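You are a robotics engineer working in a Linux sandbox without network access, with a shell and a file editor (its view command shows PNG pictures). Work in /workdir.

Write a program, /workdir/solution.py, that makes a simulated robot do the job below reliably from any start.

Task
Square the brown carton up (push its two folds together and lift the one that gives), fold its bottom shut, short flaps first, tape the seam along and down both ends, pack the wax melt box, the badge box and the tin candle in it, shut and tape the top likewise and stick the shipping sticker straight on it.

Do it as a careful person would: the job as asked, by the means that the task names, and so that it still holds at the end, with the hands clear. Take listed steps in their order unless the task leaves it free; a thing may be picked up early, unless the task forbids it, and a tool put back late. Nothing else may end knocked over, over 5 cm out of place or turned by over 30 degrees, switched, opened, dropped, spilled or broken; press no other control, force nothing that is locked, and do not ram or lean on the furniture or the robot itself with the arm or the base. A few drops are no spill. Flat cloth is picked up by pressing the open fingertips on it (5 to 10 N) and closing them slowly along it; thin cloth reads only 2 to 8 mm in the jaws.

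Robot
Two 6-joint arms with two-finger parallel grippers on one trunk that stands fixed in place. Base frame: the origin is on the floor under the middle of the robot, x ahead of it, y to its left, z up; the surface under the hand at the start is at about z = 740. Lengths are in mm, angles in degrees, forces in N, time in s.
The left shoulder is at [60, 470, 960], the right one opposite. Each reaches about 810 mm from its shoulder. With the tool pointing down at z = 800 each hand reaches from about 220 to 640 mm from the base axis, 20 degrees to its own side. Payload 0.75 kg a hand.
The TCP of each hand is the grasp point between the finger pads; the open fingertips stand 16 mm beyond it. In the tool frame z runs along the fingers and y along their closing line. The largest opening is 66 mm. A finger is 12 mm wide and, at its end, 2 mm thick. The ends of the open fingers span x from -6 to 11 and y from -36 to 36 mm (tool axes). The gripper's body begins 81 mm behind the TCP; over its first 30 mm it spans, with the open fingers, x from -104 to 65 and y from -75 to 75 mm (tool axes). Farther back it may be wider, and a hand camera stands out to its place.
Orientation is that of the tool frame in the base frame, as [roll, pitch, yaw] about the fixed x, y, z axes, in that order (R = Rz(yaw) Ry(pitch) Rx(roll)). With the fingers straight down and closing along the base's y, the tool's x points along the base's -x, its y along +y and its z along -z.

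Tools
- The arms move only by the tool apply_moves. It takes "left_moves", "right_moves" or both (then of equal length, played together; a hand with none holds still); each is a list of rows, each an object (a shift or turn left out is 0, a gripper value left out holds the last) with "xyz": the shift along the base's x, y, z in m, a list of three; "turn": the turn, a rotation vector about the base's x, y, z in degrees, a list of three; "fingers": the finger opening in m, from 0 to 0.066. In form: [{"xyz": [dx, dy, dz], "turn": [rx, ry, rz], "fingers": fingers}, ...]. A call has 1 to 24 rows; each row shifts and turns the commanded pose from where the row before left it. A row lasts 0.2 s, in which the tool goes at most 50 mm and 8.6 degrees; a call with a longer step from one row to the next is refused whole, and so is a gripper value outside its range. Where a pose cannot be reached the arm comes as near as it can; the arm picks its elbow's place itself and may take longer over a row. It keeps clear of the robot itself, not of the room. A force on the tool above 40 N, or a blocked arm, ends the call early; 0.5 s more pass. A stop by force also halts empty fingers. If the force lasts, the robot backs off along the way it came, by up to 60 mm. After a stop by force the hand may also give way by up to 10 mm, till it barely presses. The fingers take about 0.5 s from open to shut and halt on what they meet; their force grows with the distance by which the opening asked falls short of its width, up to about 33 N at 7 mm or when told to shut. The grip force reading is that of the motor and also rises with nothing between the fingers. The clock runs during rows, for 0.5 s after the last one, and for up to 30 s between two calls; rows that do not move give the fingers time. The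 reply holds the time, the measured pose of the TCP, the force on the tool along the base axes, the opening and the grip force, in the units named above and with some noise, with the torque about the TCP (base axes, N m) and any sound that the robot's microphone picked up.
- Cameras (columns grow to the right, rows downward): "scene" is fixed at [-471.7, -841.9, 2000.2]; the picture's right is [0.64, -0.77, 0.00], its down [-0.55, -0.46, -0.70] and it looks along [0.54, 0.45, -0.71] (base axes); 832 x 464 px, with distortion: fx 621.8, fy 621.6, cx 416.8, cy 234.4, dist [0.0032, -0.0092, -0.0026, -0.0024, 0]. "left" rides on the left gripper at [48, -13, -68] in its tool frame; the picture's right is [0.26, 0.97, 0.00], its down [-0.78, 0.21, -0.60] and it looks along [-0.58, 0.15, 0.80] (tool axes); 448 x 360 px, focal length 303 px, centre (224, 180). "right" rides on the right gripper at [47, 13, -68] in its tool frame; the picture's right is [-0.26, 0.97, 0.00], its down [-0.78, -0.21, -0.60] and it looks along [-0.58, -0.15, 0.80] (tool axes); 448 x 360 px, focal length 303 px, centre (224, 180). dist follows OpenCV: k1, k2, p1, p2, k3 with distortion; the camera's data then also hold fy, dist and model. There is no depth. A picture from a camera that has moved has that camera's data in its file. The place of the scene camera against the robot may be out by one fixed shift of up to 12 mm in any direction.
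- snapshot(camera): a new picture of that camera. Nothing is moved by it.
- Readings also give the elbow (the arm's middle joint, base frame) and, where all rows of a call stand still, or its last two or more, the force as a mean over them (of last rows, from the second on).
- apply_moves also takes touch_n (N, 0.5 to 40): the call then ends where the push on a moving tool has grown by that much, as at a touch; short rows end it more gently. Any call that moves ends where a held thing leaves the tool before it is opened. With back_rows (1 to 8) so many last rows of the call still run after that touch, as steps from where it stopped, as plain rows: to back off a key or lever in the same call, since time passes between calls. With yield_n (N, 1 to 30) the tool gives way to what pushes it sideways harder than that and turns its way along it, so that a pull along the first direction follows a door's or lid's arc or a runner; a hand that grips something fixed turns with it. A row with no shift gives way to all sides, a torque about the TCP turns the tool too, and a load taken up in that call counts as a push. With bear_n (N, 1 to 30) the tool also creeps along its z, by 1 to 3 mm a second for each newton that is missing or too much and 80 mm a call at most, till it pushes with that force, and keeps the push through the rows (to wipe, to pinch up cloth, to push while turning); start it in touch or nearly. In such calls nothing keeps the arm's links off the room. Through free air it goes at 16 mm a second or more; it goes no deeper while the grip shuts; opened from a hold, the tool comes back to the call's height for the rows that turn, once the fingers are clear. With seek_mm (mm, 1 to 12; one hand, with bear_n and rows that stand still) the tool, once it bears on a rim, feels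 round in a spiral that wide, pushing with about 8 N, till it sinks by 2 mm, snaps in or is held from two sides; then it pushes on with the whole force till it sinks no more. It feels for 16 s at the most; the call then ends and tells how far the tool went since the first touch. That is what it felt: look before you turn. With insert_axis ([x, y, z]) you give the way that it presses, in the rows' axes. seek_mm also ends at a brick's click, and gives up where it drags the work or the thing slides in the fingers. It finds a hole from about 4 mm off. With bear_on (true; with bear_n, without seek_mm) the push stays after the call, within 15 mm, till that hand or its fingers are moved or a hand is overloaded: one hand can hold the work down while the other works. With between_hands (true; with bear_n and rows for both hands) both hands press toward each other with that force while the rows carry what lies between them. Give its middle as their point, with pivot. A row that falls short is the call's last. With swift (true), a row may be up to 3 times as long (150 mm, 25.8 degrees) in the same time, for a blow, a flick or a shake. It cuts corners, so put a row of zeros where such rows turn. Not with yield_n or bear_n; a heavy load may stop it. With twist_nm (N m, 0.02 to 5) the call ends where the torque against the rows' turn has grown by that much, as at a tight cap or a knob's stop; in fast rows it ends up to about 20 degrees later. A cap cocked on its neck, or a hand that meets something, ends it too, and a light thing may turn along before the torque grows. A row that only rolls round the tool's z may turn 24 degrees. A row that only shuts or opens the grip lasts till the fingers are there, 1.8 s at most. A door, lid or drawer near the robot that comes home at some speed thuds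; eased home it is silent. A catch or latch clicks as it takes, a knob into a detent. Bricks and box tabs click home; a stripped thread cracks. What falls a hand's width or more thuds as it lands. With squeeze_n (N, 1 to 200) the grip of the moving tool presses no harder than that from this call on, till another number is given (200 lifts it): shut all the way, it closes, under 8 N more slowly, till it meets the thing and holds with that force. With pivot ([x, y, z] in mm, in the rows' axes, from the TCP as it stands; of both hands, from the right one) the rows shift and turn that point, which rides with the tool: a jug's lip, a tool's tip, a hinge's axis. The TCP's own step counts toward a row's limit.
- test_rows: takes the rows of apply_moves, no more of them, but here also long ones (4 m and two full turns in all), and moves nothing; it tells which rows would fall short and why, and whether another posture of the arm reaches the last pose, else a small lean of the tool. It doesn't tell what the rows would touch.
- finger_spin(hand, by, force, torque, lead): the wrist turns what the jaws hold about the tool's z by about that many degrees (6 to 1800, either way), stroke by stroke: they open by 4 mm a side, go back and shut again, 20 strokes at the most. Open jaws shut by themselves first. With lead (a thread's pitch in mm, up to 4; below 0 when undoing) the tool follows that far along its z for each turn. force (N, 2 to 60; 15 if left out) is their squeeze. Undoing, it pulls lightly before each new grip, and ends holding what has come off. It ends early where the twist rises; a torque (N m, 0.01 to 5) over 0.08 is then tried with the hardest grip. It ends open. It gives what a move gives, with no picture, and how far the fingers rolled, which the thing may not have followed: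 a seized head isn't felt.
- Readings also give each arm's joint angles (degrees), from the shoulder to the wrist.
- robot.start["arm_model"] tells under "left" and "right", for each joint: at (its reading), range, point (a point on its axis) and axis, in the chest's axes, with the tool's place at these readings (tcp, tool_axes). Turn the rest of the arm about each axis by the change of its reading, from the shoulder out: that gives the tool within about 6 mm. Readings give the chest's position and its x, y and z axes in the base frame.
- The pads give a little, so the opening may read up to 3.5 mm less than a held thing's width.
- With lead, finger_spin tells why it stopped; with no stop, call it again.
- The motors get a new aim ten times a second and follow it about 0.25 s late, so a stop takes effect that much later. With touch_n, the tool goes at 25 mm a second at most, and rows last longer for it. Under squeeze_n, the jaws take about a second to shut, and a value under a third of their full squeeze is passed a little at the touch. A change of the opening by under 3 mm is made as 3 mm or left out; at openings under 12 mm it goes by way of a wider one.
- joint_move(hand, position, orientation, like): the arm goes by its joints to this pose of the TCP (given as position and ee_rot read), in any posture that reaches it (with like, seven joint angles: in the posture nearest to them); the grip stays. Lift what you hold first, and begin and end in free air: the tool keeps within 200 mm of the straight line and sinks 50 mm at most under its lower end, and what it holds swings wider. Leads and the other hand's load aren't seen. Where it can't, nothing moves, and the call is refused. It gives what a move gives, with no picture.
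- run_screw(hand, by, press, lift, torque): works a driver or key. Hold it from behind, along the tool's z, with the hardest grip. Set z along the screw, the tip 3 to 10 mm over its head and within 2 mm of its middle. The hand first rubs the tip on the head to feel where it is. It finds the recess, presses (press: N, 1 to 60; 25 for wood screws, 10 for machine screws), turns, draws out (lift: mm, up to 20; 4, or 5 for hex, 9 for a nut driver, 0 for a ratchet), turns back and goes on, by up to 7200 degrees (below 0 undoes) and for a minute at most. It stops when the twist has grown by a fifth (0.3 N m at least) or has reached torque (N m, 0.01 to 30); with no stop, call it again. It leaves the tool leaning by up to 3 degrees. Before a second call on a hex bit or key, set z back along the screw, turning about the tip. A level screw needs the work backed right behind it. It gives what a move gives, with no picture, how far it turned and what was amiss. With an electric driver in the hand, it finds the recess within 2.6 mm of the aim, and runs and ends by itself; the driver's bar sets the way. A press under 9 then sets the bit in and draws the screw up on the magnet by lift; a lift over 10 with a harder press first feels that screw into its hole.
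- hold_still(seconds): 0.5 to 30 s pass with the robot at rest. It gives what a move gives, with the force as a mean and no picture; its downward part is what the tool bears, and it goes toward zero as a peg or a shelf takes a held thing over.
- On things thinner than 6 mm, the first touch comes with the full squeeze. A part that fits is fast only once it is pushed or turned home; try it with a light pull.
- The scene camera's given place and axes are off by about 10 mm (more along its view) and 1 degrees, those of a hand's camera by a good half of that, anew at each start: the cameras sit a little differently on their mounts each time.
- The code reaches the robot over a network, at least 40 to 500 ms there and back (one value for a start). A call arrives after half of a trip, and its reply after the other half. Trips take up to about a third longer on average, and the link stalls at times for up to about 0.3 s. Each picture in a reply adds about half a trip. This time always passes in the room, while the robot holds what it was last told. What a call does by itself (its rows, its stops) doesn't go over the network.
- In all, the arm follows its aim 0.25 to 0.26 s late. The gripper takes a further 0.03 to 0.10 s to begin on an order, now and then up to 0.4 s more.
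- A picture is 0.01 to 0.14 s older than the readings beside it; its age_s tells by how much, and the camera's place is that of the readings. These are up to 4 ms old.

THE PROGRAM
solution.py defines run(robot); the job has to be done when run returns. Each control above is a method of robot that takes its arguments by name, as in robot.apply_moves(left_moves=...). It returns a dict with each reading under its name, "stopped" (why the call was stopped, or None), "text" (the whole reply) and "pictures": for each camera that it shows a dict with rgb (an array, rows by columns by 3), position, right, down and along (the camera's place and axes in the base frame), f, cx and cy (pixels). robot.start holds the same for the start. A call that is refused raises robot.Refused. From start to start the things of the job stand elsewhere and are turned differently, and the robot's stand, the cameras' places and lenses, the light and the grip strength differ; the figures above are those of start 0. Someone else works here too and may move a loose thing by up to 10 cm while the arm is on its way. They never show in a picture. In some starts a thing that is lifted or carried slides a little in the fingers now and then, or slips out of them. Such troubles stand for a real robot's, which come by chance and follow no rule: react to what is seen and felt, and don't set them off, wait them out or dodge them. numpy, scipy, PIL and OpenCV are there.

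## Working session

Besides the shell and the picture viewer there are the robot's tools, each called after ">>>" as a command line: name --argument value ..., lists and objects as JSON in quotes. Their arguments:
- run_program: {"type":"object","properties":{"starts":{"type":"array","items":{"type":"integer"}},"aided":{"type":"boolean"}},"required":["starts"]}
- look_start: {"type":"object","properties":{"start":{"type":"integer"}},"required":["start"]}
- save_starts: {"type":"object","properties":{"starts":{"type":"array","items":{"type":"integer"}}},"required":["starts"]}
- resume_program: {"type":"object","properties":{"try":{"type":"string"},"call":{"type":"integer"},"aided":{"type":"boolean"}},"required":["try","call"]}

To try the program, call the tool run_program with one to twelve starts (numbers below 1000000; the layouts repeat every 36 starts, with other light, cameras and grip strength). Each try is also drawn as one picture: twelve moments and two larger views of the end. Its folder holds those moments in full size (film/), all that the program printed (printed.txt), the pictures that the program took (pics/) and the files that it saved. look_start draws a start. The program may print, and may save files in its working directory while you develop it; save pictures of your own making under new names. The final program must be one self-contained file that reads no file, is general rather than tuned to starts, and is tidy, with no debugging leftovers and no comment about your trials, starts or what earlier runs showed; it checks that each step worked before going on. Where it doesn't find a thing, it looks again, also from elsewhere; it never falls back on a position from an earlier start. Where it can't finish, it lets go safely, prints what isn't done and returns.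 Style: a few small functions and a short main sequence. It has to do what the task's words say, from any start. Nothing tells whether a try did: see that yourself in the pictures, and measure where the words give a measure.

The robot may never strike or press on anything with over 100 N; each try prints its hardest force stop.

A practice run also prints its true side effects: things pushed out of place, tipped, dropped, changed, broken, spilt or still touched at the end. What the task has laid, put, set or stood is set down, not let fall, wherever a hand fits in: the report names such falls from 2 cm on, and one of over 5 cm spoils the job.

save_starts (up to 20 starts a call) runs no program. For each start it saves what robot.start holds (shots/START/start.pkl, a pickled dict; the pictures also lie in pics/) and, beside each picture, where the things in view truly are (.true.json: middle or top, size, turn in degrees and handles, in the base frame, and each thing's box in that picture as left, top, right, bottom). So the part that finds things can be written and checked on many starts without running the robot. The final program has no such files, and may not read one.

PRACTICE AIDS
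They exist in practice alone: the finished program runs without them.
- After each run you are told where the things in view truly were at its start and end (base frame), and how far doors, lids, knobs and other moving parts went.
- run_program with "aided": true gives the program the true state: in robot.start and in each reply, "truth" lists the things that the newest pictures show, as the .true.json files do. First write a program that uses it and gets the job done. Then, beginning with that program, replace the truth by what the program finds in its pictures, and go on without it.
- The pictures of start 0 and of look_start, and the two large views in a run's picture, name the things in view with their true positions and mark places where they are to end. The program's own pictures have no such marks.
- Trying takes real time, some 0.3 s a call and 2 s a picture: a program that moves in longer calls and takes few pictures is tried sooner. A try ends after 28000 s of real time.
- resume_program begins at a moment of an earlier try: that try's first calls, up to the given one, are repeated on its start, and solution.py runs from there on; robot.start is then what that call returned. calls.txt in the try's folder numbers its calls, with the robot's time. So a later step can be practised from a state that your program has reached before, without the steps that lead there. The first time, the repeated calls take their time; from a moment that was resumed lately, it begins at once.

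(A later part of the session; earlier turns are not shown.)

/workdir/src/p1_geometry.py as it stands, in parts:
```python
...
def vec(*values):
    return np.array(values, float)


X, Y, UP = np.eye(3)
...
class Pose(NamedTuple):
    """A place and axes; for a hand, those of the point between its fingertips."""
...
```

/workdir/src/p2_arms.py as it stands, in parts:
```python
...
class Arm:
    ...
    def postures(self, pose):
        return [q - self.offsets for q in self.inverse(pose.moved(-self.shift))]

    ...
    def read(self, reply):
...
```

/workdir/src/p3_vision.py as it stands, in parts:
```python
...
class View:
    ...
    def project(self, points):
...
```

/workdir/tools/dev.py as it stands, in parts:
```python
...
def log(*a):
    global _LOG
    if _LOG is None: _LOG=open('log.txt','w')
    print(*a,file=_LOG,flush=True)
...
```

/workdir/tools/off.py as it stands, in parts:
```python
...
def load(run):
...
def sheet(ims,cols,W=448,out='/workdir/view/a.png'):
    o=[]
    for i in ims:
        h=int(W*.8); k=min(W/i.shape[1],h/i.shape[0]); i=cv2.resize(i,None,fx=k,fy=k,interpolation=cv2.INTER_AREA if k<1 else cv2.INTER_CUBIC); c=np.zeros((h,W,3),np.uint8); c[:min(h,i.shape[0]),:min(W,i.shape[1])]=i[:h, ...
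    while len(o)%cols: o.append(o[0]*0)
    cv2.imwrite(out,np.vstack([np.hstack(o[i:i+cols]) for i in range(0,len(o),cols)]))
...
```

View /workdir/view/a.png

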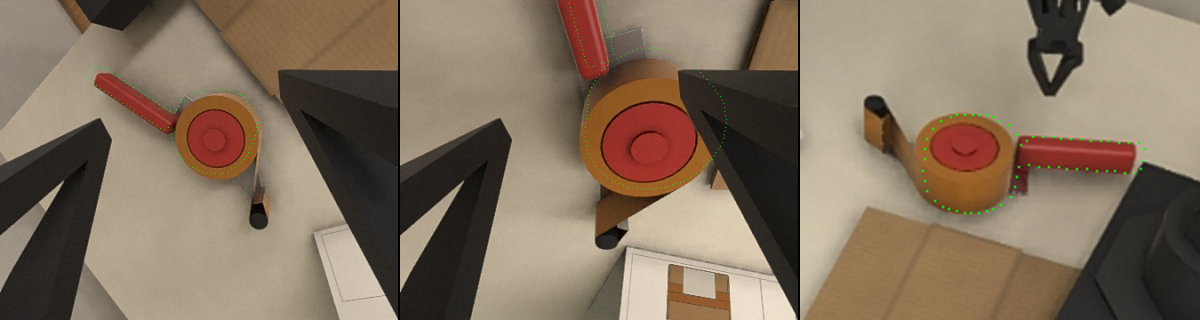

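```bash
cd /workdir; cat > tools/st <<'E'
#!/bin/bash
# st RUN STEP [pattern]: the log of one step
sed -n "/^==== $2/,/^==== [^F]/p" /workdir/runs/$1/log.txt | sed -n '1p;2,${/^==== [a-z]/q;p}' | grep -E "${3:-##|====|!}" | sed 's/ *(\([0-9]*\)s) / /; s/^ *//' | cut -c1-${W:-200}
E
chmod +x tools/st; grep -h ==== runs/081_start0/log.txt | tr '\n' ';'; echo; tools/st 081_start0 tape_bottom "##|====|heard|stop|REF" | head -40
```

```text
==== find_everything call 0 real 0 sim 0.0;==== clear_the_bench call 49 real 177 sim 63.3;==== erect call 90 real 353 sim 130.2;==== stand call 159 real 671 sim 232.8;==== shut_bottom call 176 real 737 sim 259.1;==== tape_bottom call 248 real 1134 sim 382.6;==== FAILED Traceback (most recent call last):;
==== tape_bottom call 248 real 1134 sim 382.6
## taped False 0 0 0 0 0 0 0 0 0 0 0 0 0 0 0 0 0 0 0 0 0 0 0 0 0 0 heard 0 0 []
## [251] find tape gun 414.2 -647.4 6.0 7.9 | true ([407.0, -653.0, 769.0], 6.0, 0)
## [255] grasp_gun tape gun 425.6 -646.8 6.4 6.5 | true ([407.0, -653.0, 769.0], 6.0, 0)
## [265] check_carton inverted 389.5 -115.8 1.1 87.2 flaps 53 88 53 88 q 0.88 | true 388.8 -119.5 866.2 az 1.4 uz 0.00 vz -1.00 th 87 fb=53 rt=0 rb=91 bt=1 bb=53 lb=90
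## hold: roller nominal 146.8 1.9 -20.9 fit 150.1 18.5 -16.2 turn 0.6 3.6 0.6 true ('148.3 3.0 -14.9', '-0.4 1.8 -0.8')
! stopped in row 3 (right hand): the arm was blocked; the commanded pose is now the measured one
## TROUBLE a move was stopped: stopped in row 3 (right hand): the arm was blocked; the commanded pose is now the measured one
! stopped in row 4 (right hand): the arm was blocked; the commanded pose is now the measured one
## TROUBLE a move was stopped: stopped in row 4 (right hand): the arm was blocked; the commanded pose is now the measured one
! heard: thud
## [290] see_carton inverted 366.5 -112.0 -10.0 119.1 flaps 58 90 53 90 q 0.37 | true 325.0 -117.8 866.3 az -10.4 uz 0.00 vz -1.00 th 87 ft=1 fb=52 rt=1 rb=91 bt=1 bb=53 lb=89
## [290] see_carton inverted 325.9 -114.3 -10.3 87.0 flaps 53 90 53 90 q 0.87 | true 325.0 -117.8 866.3 az -10.4 uz 0.00 vz -1.00 th 87 ft=1 fb=52 rt=1 rb=91 bt=1 bb=53 lb=89
## taped False 0 0 0 0 0 0 0 0 0 0 0 0 0 0 0 0 0 0 0 0 0 0 0 0 0 0 heard 0 0 []
## [293] find tape gun 616.0 -50.5 107.6 0.0 6.5 | true None
## TROUBLE the right arm cannot follow its path
## [301] find tape gun 616.8 -51.8 106.0 7.0 | true ([618.0, -60.0, 769.0], 106.0, 0)
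## TROUBLE the right arm cannot follow its path
## TROUBLE a place is out of the left arm's reach
## [308] find tape gun 617.3 -52.0 105.8 7.3 | true ([618.0, -60.0, 769.0], 106.0, 0)
## TROUBLE the right arm cannot follow its path
## [316] find tape gun 617.6 -52.3 105.8 7.0 | true ([618.0, -60.0, 769.0], 106.0, 0)
## TROUBLE the right arm cannot follow its path
## [324] find tape gun 617.9 -52.6 105.8 7.0 | true ([618.0, -60.0, 769.0], 106.0, 0)
## TROUBLE the right arm cannot follow its path
## TROUBLE the right arm cannot follow its path
## taped False 0 0 0 0 0 0 0 0 0 0 0 0 0 0 0 0 0 0 0 0 0 0 0 0 0 0 heard 0 0 []
## [334] find tape gun 617.3 -52.2 105.7 7.0 | true ([618.0, -60.0, 769.0], 106.0, 0)
## TROUBLE the right arm cannot follow its path
## [342] find tape gun 618.1 -52.2 105.9 7.0 | true ([618.0, -60.0, 769.0], 106.0, 0)
## TROUBLE the right arm cannot follow its path
## [350] find tape gun 617.6 -52.0 105.8 7.1 | true ([618.0, -60.0, 769.0], 106.0, 0)
## TROUBLE the right arm cannot follow its path
## [358] find tape gun 617.7 -52.7 105.6 6.9 | true ([618.0, -60.0, 769.0], 106.0, 0)
## TROUBLE the right arm cannot follow its path
## [366] find tape gun 618.0 -52.4 105.7 7.0 | true ([618.0, -60.0, 769.0], 106.0, 0)
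## TROUBLE the right arm cannot follow its path
## TROUBLE the right arm cannot follow its path
## TROUBLE the right arm cannot follow its path
==== FAILED Traceback (most recent call last):
```

```bash
cd /workdir; tools/st 081_start0 tape_bottom "^\[2[5-8]|!" | grep -v jump | sed -n '6,28p' | cut -c1-170; echo; tools/st 081_start3 tape_bottom "## hold|taped|TROUBLE|FAIL|snap|thud" | cut -c1-150
```

```text
[267] enter l 343.5 -47.0 1029.4 e -3.8 0.1 -3.3 F -2 5 -2 P 0 0 0  op 65.8 q 68 26 65 -25 63 48
[268] run_gun l 350.0 -114.9 984.9 e 0.8 2.3 0.2 F -2 7 -1 P 0 0 0  op 65.8 q 70 44 42 -25 68 48
[269] run_gun l 349.2 -120.4 926.1 e 0.0 -3.3 3.3 F 1 -3 18 P 0 0 -16  op 65.2 q 70 46 51 -27 58 53
[270] run_gun r 555.3 -97.2 1030.1 e 6.1 0.3 -19.4 F 11 4 -8 P 0 0 0 Mz 0.10 roller 136 -1 -68 op 21.8 q 17 41 70 92 73 73
[271] roll r 547.2 -95.1 1014.6 e 6.2 2.6 -33.8 F 17 5 -10 P -3 0 0 Mz -0.46 roller 121 0 -82 op 21.8 q 17 41 73 93 73 73
[272] roll r 542.1 -90.3 1012.4 e 1.1 7.2 -36.1 F 18 4 -10 P -9 0 0 Mz -0.71 roller 116 4 -85 op 22.1 q 18 41 73 93 73 72
[273] roll r 541.6 -89.2 1019.1 e 0.6 10.6 -49.4 F 16 5 -12 P -9 0 0 Mz -0.74 roller 113 3 -77 op 22.1 q 18 41 72 92 73 75
! stopped in row 3 (right hand): the arm was blocked; the commanded pose is now the measured one
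[274] roll r 541.2 -90.6 1017.1 e -0.0 -0.0 -0.0 F -2 -1 -3 P 0 0 0 Mz -0.09 roller 113 1 -79 op 22.1 q 18 40 72 91 73 75
[275] lay_gun_down r 572.7 -89.5 1164.8 e 2.3 0.1 15.4 F -7 -2 -7 P 0 0 0 Mz 0.07 roller 146 5 68 op 21.8 q 17 44 38 84 75 106
[276] back_off l 349.9 -122.3 947.9 e 0.8 -0.5 18.3 F 1 -2 1 P 0 0 0  op 66.1 q 70 44 51 -28 57 54
[277] back_off l 326.4 -111.3 974.2 e -0.2 -2.5 14.3 F 2 -8 0 P 0 0 0  op 65.8 q 72 38 56 -29 59 55
[278] back_off l 324.2 -109.9 1042.1 e -2.3 -1.2 12.2 F -2 7 -2 P 0 0 0  op 65.8 q 72 39 41 -24 71 47
[279] back_off l 340.7 219.2 1046.7 e 0.7 -0.8 16.7 F 2 -2 0 P 0 0 0  op 65.8 q 46 -21 121 -13 43 28
! stopped in row 4 (right hand): the arm was blocked; the commanded pose is now the measured one
[280] lay_gun_down r 600.4 -127.0 1071.3 e -0.0 -0.0 -0.0 F -4 0 -5 P 0 0 0 Mz 0.02 roller 146 -35 -18 op 21.8 q 13 43 55 86 73 97
[281] back_off l 340.5 219.2 1035.8 e 0.5 -0.8 5.8 F 1 -1 2 P 0 0 0  op 65.8 q 46 -21 124 -14 39 29
! heard: thud
[282] back_off r 593.4 -114.9 1084.6 e -3.1 6.4 11.4 F 0 0 -2 P 0 0 0  op 35.8 q 14 43 53 86 73 98
[283] back_off r 594.3 -157.6 1099.9 e -1.6 3.5 22.0 F 7 2 0 P 0 0 0  op 35.8 q 10 40 56 85 77 97
[284] back_off r 592.9 -157.6 1168.5 e -2.9 3.4 20.6 F -5 0 -2 P 0 0 0  op 35.8 q 10 40 42 83 79 110
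[285] back_off r 355.0 -395.0 1054.0 e -5.0 5.0 24.0 F 2 -1 0 P 0 0 0  op 65.8 q -27 4 122 70 105 60

## taped False 0 0 0 0 0 0 0 0 0 0 0 0 0 0 0 0 0 0 0 0 0 0 0 0 0 0 heard 0 0 []
## hold: roller nominal 145.4 2.4 -22.4 fit 145.3 19.2 -23.8 turn 0.0 4.9 -0.1 true ('144.9 9.7 -20.7', '-2.7 4.0 0.1')
! heard: snap
## taped False 9 9 9 9 8 8 8 7 8 9 9 9 9 9 9 9 9 9 9 9 9 9 9 9 9 9 heard 15 1 []
## hold: roller nominal 146.0 1.9 -21.1 fit 146.1 26.2 -24.8 turn 1.5 6.3 -0.1 true ('145.4 17.5 -22.2', '0.4 5.8 -0.2')
! heard: snap
## taped False 9 9 9 9 8 7 7 8 8 9 9 9 9 9 9 9 9 9 9 9 9 9 9 9 9 9 heard 13 1 []
## hold: roller nominal 146.7 -1.1 -22.9 fit 147.7 10.8 -24.7 turn 3.5 2.9 0.2 true ('147.6 -1.2 -22.3', '2.1 0.9 0.3')
! heard: snap
## TROUBLE it did not work
==== FAILED Traceback (most recent call last):
```

```bash
cd /workdir; cat > /tmp/v.py <<'E'
exec(open('tools/off.py').read())
rig,V,T=load('081_start0'); ims=[]
print(T.get('leaflet'))
for v in V:
    if v.n in (263,264): ims.append(v.rgb[...,::-1])
    if v.n==265:
        im=v.rgb[...,::-1]; c=v.project(vec(480,-110,950)).astype(int); ims.append(im[max(0,c[1]-110):c[1]+110,max(0,c[0]-140):c[0]+140]); P=Pose(*v.poses[1])
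sheet(ims,3,420)
a=rig.right
for dz,p in ((-19.4,(555.3-6,-97.2,1030.1)),(-49,(541,-100,1019))):
    print([q for q in a.postures(Pose(vec(*p)-dz*UP,P.R))])
E
python3 /tmp/v.py; tools/st 081_start3 tape_bottom "^\[|heard" | grep "roll \|run_gun\|heard" | head -50 | cut -c1-125 | sed 's/ op 2[0-9.]*//'
```

```text
{'name': 'leaflet', 'centre': [770.0, -163.0, 873.0], 'size': [420.0, 193.0, 265.0], 'yaw': -96.0, 'tilt': 0, 'foot_top_z': [740.0, 1005.0]}
[array([16.8, 39.1, 71.8, 96.7, 74. , 69.7]), array([  16.8,   39.1,   71.8,  -83.3,  -76.9, -110.3])]
[array([16.8, 36. , 73.7, 96.4, 73.9, 71. ]), array([  16.8,   36. ,   73.7,  -83.6,  -76.8, -109. ])]
## taped False 0 0 0 0 0 0 0 0 0 0 0 0 0 0 0 0 0 0 0 0 0 0 0 0 0 0 heard 0 0 []
[480] run_gun l 340.9 -111.0 982.9 e 0.1 0.5 -1.8 F -1 5 -1 P 0 0 0  op 65.9 q 72 41 49 -28 65 49
[481] run_gun l 339.9 -113.9 924.1 e -0.9 -2.3 1.4 F 0 0 16 P 0 0 -16  op 65.1 q 72 43 56 -31 57 54
[482] run_gun r 545.8 -90.4 1055.2 e 3.8 -1.0 -0.3 F 6 2 -5 P 0 0 0 Mz 0.08 roller 138 0 -50 q 18 37 70 92 73 72
[483] roll r 530.2 -85.3 1052.3 e -3.8 4.3 -2.1 F 9 2 -6 P -3 0 0 Mz -0.35 roller 119 3 -52 q 19 36 74 93 73 72
! heard: rip
[484] roll r 526.3 -85.7 1052.3 e -7.8 6.0 -2.2 F 9 2 -4 P -9 0 0 Mz -0.67 roller 115 4 -53 q 19 35 74 93 73 71
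! heard: rip
[485] roll r 524.2 -85.3 1070.0 e -9.8 8.5 -4.5 F 5 1 -6 P -9 0 0 Mz -0.69 roller 114 3 -35 q 19 34 73 91 73 74
! heard: rip
[486] roll r 518.2 -87.5 1090.6 e -9.4 8.2 -2.9 F 9 2 -6 P -9 0 0 Mz -0.55 roller 114 1 -15 q 19 31 73 91 73 74
[487] roll r 508.1 -88.7 1103.5 e -9.7 8.0 -2.2 F 9 1 -2 P -9 0 -1 Mz -0.61 roller 113 0 -3 q 19 28 76 91 73 72
! heard: rip
[488] roll r 486.4 -90.9 1112.6 e -8.4 6.4 -1.7 F 7 1 -4 P -5 0 -1 Mz -0.08 roller 109 -1 5 q 20 23 82 92 71 65
[489] roll r 458.1 -94.9 1117.4 e -4.0 2.6 -2.2 F 5 1 -4 P -1 0 0 Mz 0.16 roller 106 -4 12 q 21 17 91 94 69 54
[490] roll r 437.9 -95.6 1117.2 e 0.7 0.1 0.3 F 4 1 -4 P 0 0 0 Mz 0.15 roller 101 -5 15 q 22 13 97 95 67 47
[491] roll r 429.9 -93.0 1110.2 e -3.3 -0.0 -4.7 F 4 3 -2 P 0 0 -7 Mz -0.05 roller 98 -5 10 q 23 12 99 95 67 45
[492] roll r 422.3 -92.2 1108.4 e -2.8 -2.3 -6.5 F 4 2 3 P 0 0 -11 Mz -0.35 roller 95 -6 9 q 23 11 101 95 66 43
! heard: rip
[493] roll r 408.8 -90.4 1108.5 e -2.2 -3.7 -6.4 F 3 1 3 P 0 0 -11 Mz -0.35 roller 82 -4 9 q 25 9 103 96 65 42
[494] roll r 395.6 -89.1 1108.6 e -1.3 -4.7 -6.3 F 4 1 3 P 0 0 -11 Mz -0.34 roller 68 -3 10 q 26 7 106 96 64 41
[496] run_gun l 371.5 -54.2 964.5 e 1.9 -1.3 1.7 F 0 -1 2 P 0 0 0  op 65.9 q 48 28 80 51 43 108
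[497] run_gun l 371.6 -51.9 920.1 e 2.0 1.0 -2.7 F -1 0 12 P 0 0 -12  op 65.9 q 48 31 84 56 39 100
! heard: rip, rip
[498] roll r 354.6 -86.9 1102.4 e -1.4 -3.3 -6.7 F 3 1 2 P 0 0 -11 Mz -0.39 roller 45 0 9 q 29 1 115 100 61 31
! heard: rip, rip
[499] roll r 305.2 -88.8 1094.6 e -2.7 -4.0 -6.9 F 4 1 2 P 0 0 -11 Mz -0.39 roller 12 1 9 q 34 -5 125 106 57 20
! heard: rip
[500] roll r 259.6 -88.1 1085.6 e -1.0 -1.8 -6.3 F 3 1 0 P 0 0 -11 Mz -0.43 roller -17 4 9 q 40 -11 134 114 53 8
! heard: rip, rip
[501] roll r 213.5 -91.7 1074.8 e -0.9 -2.1 -5.8 F 2 1 0 P 0 0 -11 Mz -0.45 roller -49 2 9 q 47 -16 142 123 49 -5
! heard: rip, rip
[502] roll r 174.9 -93.2 1067.3 e 0.6 -1.7 -4.8 F 2 1 -1 P 0 0 -11 Mz -0.44 roller -78 1 10 q 56 -20 147 135 45 -16
! heard: rip
[503] roll r 151.3 -95.5 1063.5 e 1.8 -3.1 -4.3 F 2 2 0 P 0 0 -11 Mz -0.47 roller -98 -1 10 q 62 -22 150 144 42 -24
[504] roll r 127.6 -95.5 1050.7 e 2.8 -3.2 -11.4 F 1 2 -4 P 0 0 -10 Mz 0.26 roller -128 -4 -8 q 70 -23 153 156 39 -32
[505] roll r 115.7 -91.6 1048.3 e 1.1 -1.7 -11.4 F 0 0 -3 P 0 0 -7 Mz 0.30 roller -136 1 -7 q 74 -22 153 162 39 -38
[506] roll r 111.7 -89.9 1051.6 e -0.9 0.4 -2.1 F 1 0 -3 P 0 0 -2 Mz 0.24 roller -134 8 0 q 75 -21 154 163 42 -41
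[507] roll r 116.5 -95.3 1042.2 e 1.8 -0.1 0.5 F 0 1 -2 P 2 0 0 Mz 0.31 roller -127 2 -6 q 73 -20 155 163 45 -43
[508] roll r 125.1 -97.5 1039.5 e 8.4 -1.1 1.8 F -3 0 -2 P 8 0 0 Mz 0.56 roller -118 -2 -8 q 71 -20 156 162 47 -43
[509] roll r 127.6 -96.8 1026.2 e 11.0 -1.5 2.5 F -2 0 -3 P 8 0 0 Mz 0.57 roller -117 -3 -23 q 72 -16 157 165 51 -45
[510] roll r 128.6 -94.7 1014.3 e 12.0 -1.2 2.7 F -2 -1 -2 P 8 0 0 Mz 0.50 roller -117 -1 -36 q 71 -12 157 165 55 -46
[511] roll r 129.6 -93.9 1003.0 e 13.0 -0.9 3.4 F -3 0 -1 P 8 0 0 Mz 0.58 roller -117 -1 -48 q 72 -9 158 167 58 -47
[512] roll r 134.8 -93.9 1014.3 e 6.4 -1.9 1.2 F 0 -1 -6 P 4 0 0 Mz 0.28 roller -117 1 -42 q 68 -13 156 160 54 -40
[513] roll r 144.9 -94.0 1022.1 e 6.4 -1.8 0.5 F 0 0 -8 P 4 0 0 Mz 0.33 roller -117 1 -43 q 65 -14 155 154 52 -31
[514] roll r 154.9 -94.8 1030.1 e 5.7 -2.0 0.7 F 0 1 -7 P 4 0 0 Mz 0.26 roller -117 0 -43 q 62 -15 153 149 51 -24
[515] roll r 165.6 -94.9 1036.9 e 5.2 -2.3 0.6 F -1 1 -7 P 4 0 0 Mz 0.32 roller -118 0 -44 q 58 -16 152 143 50 -14
[516] roll r 176.2 -95.3 1043.4 e 4.3 -2.8 1.0 F -2 0 -6 P 4 0 0 Mz 0.42 roller -120 0 -44 q 55 -16 150 137 50 -6
! heard: snap
[517] roll r 186.5 -94.0 1047.5 e 2.5 -1.5 -0.3 F -5 -2 -3 P 4 0 0 Mz 0.45 roller -123 1 -46 q 52 -15 148 133 50 2
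```

View /workdir/view/a.png

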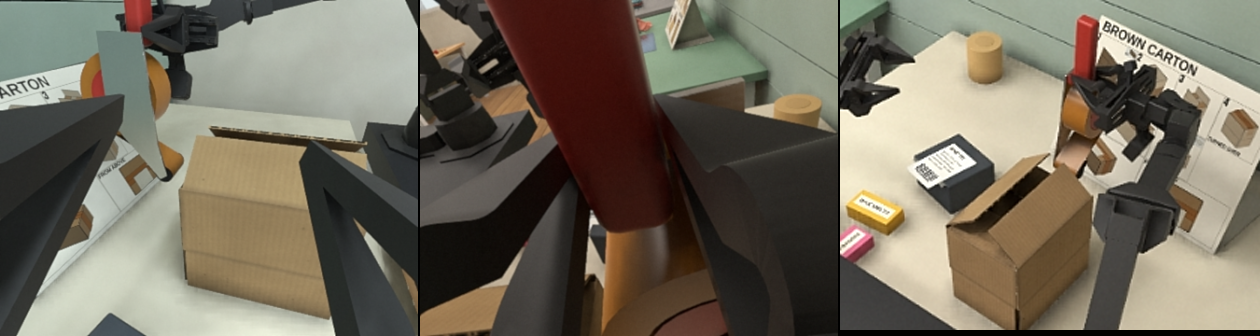

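```bash
cd /workdir
W=175 tools/st 081_start3 tape_bottom "see_carton" | head -3; echo; W=175 tools/st 081_start16 stand "^\[.*stand|##|!" | grep -v "jump\|back_off" | head -14; echo;  W=165 tools/st 081_start24 shut_bottom "##|!" | head -22
```

```text
## [534] see_carton inverted 381.1 -109.6 1.2 87.3 flaps 76 90 84 90 q 0.87 | true 379.5 -111.0 866.2 az 1.3 uz -0.00 vz -1.00 th 87 ft=0 fb=90 rb=92 bt=2 bb=90 lb=90
## [608] see_carton inverted 381.2 -111.6 1.2 86.7 flaps 77 90 86 90 q 0.86 | true 379.5 -113.4 866.2 az 1.2 uz -0.00 vz -1.00 th 87 ft=2 fb=90 rb=92 bt=0 bb=90 lb=90

## [160] check_carton lying 372.2 -192.9 -89.2 93.1 flaps 0 0 0 0 q 0.91 | true 372.3 -196.6 818.6 az -89.6 uz -0.00 vz -0.00 th 93 ft=0 fb=0 rt=0 rb=0 bt=0 bb=0 lt=0 lb=0
[161] stand_on_end l 237.4 -121.3 912.7 e -1.5 -2.2 2.9 F 0 0 0 P 0 0 0  op 59.4 q 83 33 102 -129 39 77
[162] stand_on_end l 274.4 -159.1 892.5 e 3.5 2.1 -2.3 F -2 4 1 P 0 0 0  op 41.6 q 79 41 89 -129 34 74
## TROUBLE the left hand has no proper hold
## [173] see_carton inverted 358.8 -104.1 -76.6 84.1 flaps -27 1 19 16 q 0.03 | true 322.9 115.0 864.1 az -145.7 uz 0.00 vz -0.43 th 89 ft=1 fb=0 rt=0 rb=0 bt=0 bb=-1 lt=0 lb=
## [173] see_carton lying 341.0 97.3 -56.6 89.6 flaps 0 0 0 0 q 0.26 | true 322.9 115.0 864.1 az -145.7 uz 0.00 vz -0.43 th 89 ft=1 fb=0 rt=0 rb=0 bt=0 bb=-1 lt=0 lb=0
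## [178] see_carton inverted 364.5 -108.9 -66.5 76.6 flaps -66 3 1 0 q 0.03 | true 323.0 115.0 864.0 az -145.7 uz 0.00 vz -0.43 th 89 ft=1 fb=0 rt=0 rb=0 bt=0 bb=-1 lt=0
## [178] see_carton lying 330.4 91.3 -56.7 90.3 flaps 0 0 0 0 q 0.25 | true 323.0 115.0 864.0 az -145.7 uz 0.00 vz -0.43 th 89 ft=1 fb=0 rt=0 rb=0 bt=0 bb=-1 lt=0
## [183] see_carton inverted 350.8 -126.0 -67.1 81.9 flaps 0 31 -15 -162 q 0.02 | true 323.2 115.0 864.0 az -145.7 uz 0.00 vz -0.43 th 89 ft=1 fb=0 rt=0 rb=0 bt=0 bb=-1 lt=0
## [183] see_carton lying 327.3 86.1 -56.5 88.3 flaps 0 0 0 0 q 0.26 | true 323.2 115.0 864.0 az -145.7 uz 0.00 vz -0.43 th 89 ft=1 fb=0 rt=0 rb=0 bt=0 bb=-1 lt=0
## TROUBLE the carton is not in a state that is recognised
## [190] see_carton inverted 344.3 -110.5 -84.0 94.1 flaps -18 0 7 -5 q 0.02 | true 323.3 115.2 863.9 az -145.6 uz -0.00 vz -0.43 th 89 ft=1 fb=0 rt=0 rb=0 bt=0 bb=-1 lt=0
## [190] see_carton lying 318.8 82.3 -56.7 89.5 flaps 0 0 0 0 q 0.30 | true 323.3 115.2 863.9 az -145.6 uz -0.00 vz -0.43 th 89 ft=1 fb=0 rt=0 rb=0 bt=0 bb=-1 lt=0
## [195] see_carton inverted 369.8 -113.2 -63.5 75.6 flaps 0 -40 -1 0 q 0.02 | true 323.5 115.2 863.9 az -145.6 uz 0.00 vz -0.43 th 89 ft=1 fb=0 rt=0 rb=0 bt=0 bb=-1 lt=0

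## deepest 135
## [259] check_carton inverted 343.5 -124.9 -63.0 90.4 flaps 6 5 -2 0 q 0.78 | true 344.8 -119.9 866.3 az -62.4 uz 0.00 vz -1.00 th 90 ft=1 fb=0 rt=0 rb=0 bt=0 bb=-2
! stopped in row 2 (right hand): the force on the tool passed its limit at 41 N (the readings are from after the stop); the commanded pose is now the measured one
## TROUBLE a move was stopped: stopped in row 2 (right hand): the force on the tool passed its limit at 41 N (the readings are from after the stop); the commanded po
## deepest 150
## [285] see_carton inverted 322.0 -61.3 -65.2 90.7 flaps 14 21 7 -3 q 0.62 | true 320.5 -57.2 866.3 az -66.5 uz 0.00 vz -1.00 th 87 ft=0 fb=-1 rt=0 rb=6 bt=0 bb=-2 
## [291] check_carton inverted 319.6 -61.2 -67.1 86.9 flaps -1 5 -2 9 q 0.68 | true 320.5 -57.2 866.3 az -66.5 uz 0.00 vz -1.00 th 87 ft=0 fb=-1 rt=0 rb=6 bt=0 bb=-2
## TROUBLE a flap is jammed
## deepest 150
## [319] see_carton inverted 287.7 -65.7 -73.9 90.4 flaps 17 34 -1 -12 q 0.31 | true 281.8 -17.5 866.3 az -77.5 uz 0.00 vz -1.00 th 87 ft=0 fb=-1 rt=0 rb=6 bt=1 bb=-
## [319] see_carton inverted 276.1 -23.4 -69.1 93.9 flaps 20 88 0 88 q 0.46 | true 281.8 -17.5 866.3 az -77.5 uz 0.00 vz -1.00 th 87 ft=0 fb=-1 rt=0 rb=6 bt=1 bb=-2 
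## [324] see_carton inverted 294.3 -0.3 -70.2 94.6 flaps -3 88 18 88 q 0.38 | true 281.8 -17.5 866.3 az -77.5 uz 0.00 vz -1.00 th 87 ft=0 fb=-1 rt=0 rb=6 bt=1 bb=-2 
## [324] see_carton inverted 280.2 -34.4 24.6 82.8 flaps 34 17 -9 -9 q 0.45 | true 281.8 -17.5 866.3 az -77.5 uz 0.00 vz -1.00 th 87 ft=0 fb=-1 rt=0 rb=6 bt=1 bb=-2 
## [329] see_carton inverted 275.5 -49.3 -65.3 71.9 flaps 26 30 -23 0 q 0.22 | true 281.8 -17.5 866.3 az -77.5 uz 0.00 vz -1.00 th 87 ft=0 fb=-1 rt=0 rb=6 bt=1 bb=-2
## [329] see_carton inverted 259.6 -30.9 -56.4 82.7 flaps 35 88 -2 88 q 0.42 | true 281.8 -17.5 866.3 az -77.5 uz 0.00 vz -1.00 th 87 ft=0 fb=-1 rt=0 rb=6 bt=1 bb=-2
## TROUBLE the carton is not in a state that is recognised
## deepest 150
## [336] see_carton inverted 272.8 -15.4 -71.1 79.3 flaps 87 15 -16 -38 q 0.26 | true 281.8 -17.5 866.3 az -77.5 uz 0.00 vz -1.00 th 87 ft=0 fb=-1 rt=0 rb=6 bt=1 bb=
## [336] see_carton inverted 281.0 -19.9 -74.5 91.2 flaps 1 88 3 88 q 0.42 | true 281.8 -17.5 866.3 az -77.5 uz 0.00 vz -1.00 th 87 ft=0 fb=-1 rt=0 rb=6 bt=1 bb=-2 l
## [341] see_carton inverted 298.5 -13.2 -72.1 82.5 flaps -1 88 17 88 q 0.40 | true 281.8 -17.5 866.3 az -77.5 uz 0.00 vz -1.00 th 87 ft=0 fb=-1 rt=0 rb=6 bt=1 bb=-2
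## [341] see_carton inverted 294.4 1.4 -70.2 96.4 flaps -10 88 18 88 q 0.41 | true 281.8 -17.5 866.3 az -77.5 uz 0.00 vz -1.00 th 87 ft=0 fb=-1 rt=0 rb=6 bt=1 bb=-2 
## [346] see_carton inverted 277.4 -47.2 -68.6 71.5 flaps 45 28 -25 7 q 0.20 | true 281.8 -17.5 866.3 az -77.5 uz 0.00 vz -1.00 th 87 ft=0 fb=-1 rt=0 rb=6 bt=1 bb=-2
```

```bash
cd /workdir; W=130 tools/st 081_start16 stand "^\[16[2-8]" | head -8; echo;  W=130 tools/st 081_start24 shut_bottom "^\[2(5[6-9]|6[0-9])\]" | head -22; cat > /tmp/v.py <<'E'
exec(open('tools/off.py').read())
rig,V,T=load('081_start24'); ims=[]
for v in V:
    if v.n in (258,259): ims.append(v.rgb[...,::-1])
    if v.n in (257,):
        im=v.rgb[...,::-1]; c=v.project(vec(340,-110,950)).astype(int); ims.append(im[max(0,c[1]-110):c[1]+110,max(0,c[0]-140):c[0]+140])
sheet(ims,3,380)
E
python3 /tmp/v.py
```

```text
[162] stand_on_end l 274.4 -159.1 892.5 e 3.5 2.1 -2.3 F -2 4 1 P 0 0 0  op 41.6 q 79 41 89 -129 34 74
[163] take_hold l 274.0 -164.1 902.9 e 3.1 -2.9 8.0 F 0 0 5 P 0 0 0  op 8.2 q 80 41 88 -129 34 73
[164] back_off l 274.9 -164.1 903.3 e 0.8 0.1 0.5 F 0 -1 -3 P 0 0 0  op 22.4 q 79 41 88 -130 34 73
[165] back_off l 252.1 -133.1 911.7 e 1.5 0.2 -1.4 F 2 -3 -3 P 0 0 0  op 22.4 q 82 35 98 -131 38 76
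[166] back_off l 252.9 -131.7 978.6 e 2.2 1.6 -4.4 F 0 -1 -3 P 0 0 0  op 22.4 q 82 27 97 -119 32 61
[167] back_off l 340.2 221.2 1030.9 e 0.2 1.2 0.9 F 0 -2 -1 P 0 0 0  op 66.0 q 53 -27 147 -113 22 47
[168] back_off r 359.4 -400.9 1027.8 e -0.6 -0.9 -2.2 F -2 2 0 P 0 0 0  op 65.7 q -14 7 104 40 105 0

[256] enter l 290.7 -12.6 1038.4 e -2.5 3.9 -3.4 F -1 3 -2 P 0 0 0  op 66.1 q 65 11 84 -2 51 155
[256] enter r 396.4 -217.6 1040.9 e -1.0 1.0 -0.9 F -2 -2 -2 P 0 0 0  op 65.5 q 20 12 83 33 90 79
[260] bend l 298.6 -21.3 983.8 e 5.4 -4.8 12.0 F 1 0 9 P 0 0 0  op 0.0 q 65 13 92 -3 37 156
[260] bend r 400.2 -213.6 985.7 e 2.8 5.1 13.8 F 0 -2 18 P 0 0 0  op 0.0 q 20 13 92 35 80 72
[261] bend l 301.3 -33.9 980.7 e 0.6 -2.8 13.3 F 0 2 12 P 0 0 0  op 0.0 q 65 16 89 -2 38 156
[261] bend r 389.5 -209.0 959.2 e -0.3 -4.9 -8.3 F 0 -2 1 P 0 0 0  op 0.0 q 22 14 95 34 78 72
[262] bend l 304.2 -39.4 961.1 e -1.2 0.7 -3.5 F -2 4 3 P 2 -5 -2  op 0.0 q 65 19 87 -2 39 156
[262] bend r 377.7 -190.2 956.7 e -7.5 4.9 -7.9 F 2 -1 1 P -2 5 -3  op 0.0 q 25 15 95 35 77 73
[263] bend l 308.0 -46.8 950.2 e -1.6 1.6 -9.8 F -2 5 2 P 3 -5 -4  op 0.0 q 65 22 85 -2 39 156
[263] bend r 378.7 -189.8 950.8 e -2.2 -3.1 -9.2 F 1 -3 1 P -2 3 -3  op 0.0 q 25 15 96 35 75 74
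[264] bend l 310.5 -52.0 942.1 e -2.1 2.2 -9.9 F -2 6 2 P 2 -3 -4  op 0.0 q 65 23 84 -1 39 156
[264] bend r 377.3 -186.5 942.9 e -0.6 -5.5 -9.1 F 1 -3 2 P -1 2 -2  op 0.0 q 26 15 97 35 74 73
[265] bend l 312.2 -55.3 932.7 e -2.2 2.2 -10.1 F -2 5 1 P 1 -2 -4  op 0.0 q 65 25 84 -2 38 156
[265] bend r 378.5 -187.1 931.4 e 2.3 -9.5 -11.3 F 2 -4 2 P -1 1 -3  op 0.0 q 26 16 98 35 72 72
[266] bend l 313.6 -57.8 926.5 e -1.4 1.1 -7.0 F -1 1 3 P 0 -1 -3  op 0.0 q 65 25 84 -2 37 156
[266] bend r 377.7 -187.5 922.4 e 2.2 -11.3 -11.1 F 1 -3 2 P 0 1 -3  op 0.0 q 26 17 99 35 71 72
[267] bend l 312.1 -54.9 916.3 e -2.9 3.9 -8.6 F -2 4 3 P 0 0 -3  op 0.0 q 65 28 81 -2 42 156
[267] bend r 375.5 -186.0 912.4 e -0.1 -9.7 -12.5 F 1 -2 2 P 0 0 -3  op 0.0 q 28 17 99 30 69 75
[268] bend l 315.4 -54.4 907.5 e -0.2 5.7 -9.5 F -1 4 2 P 0 0 -3  op 0.0 q 64 31 75 -1 49 156
[268] bend r 377.9 -184.7 909.1 e 3.0 -9.7 -7.9 F -1 -5 12 P 0 0 -3  op 0.0 q 30 17 98 26 67 78
[269] bend l 316.7 -54.7 899.1 e 1.0 5.4 -9.9 F -2 5 2 P 0 1 -3  op 0.0 q 64 34 70 -1 56 155
[269] bend r 381.7 -183.3 909.5 e 6.8 -8.3 0.6 F -3 -4 18 P 0 -1 -3  op 0.0 q 32 16 98 22 66 82
```

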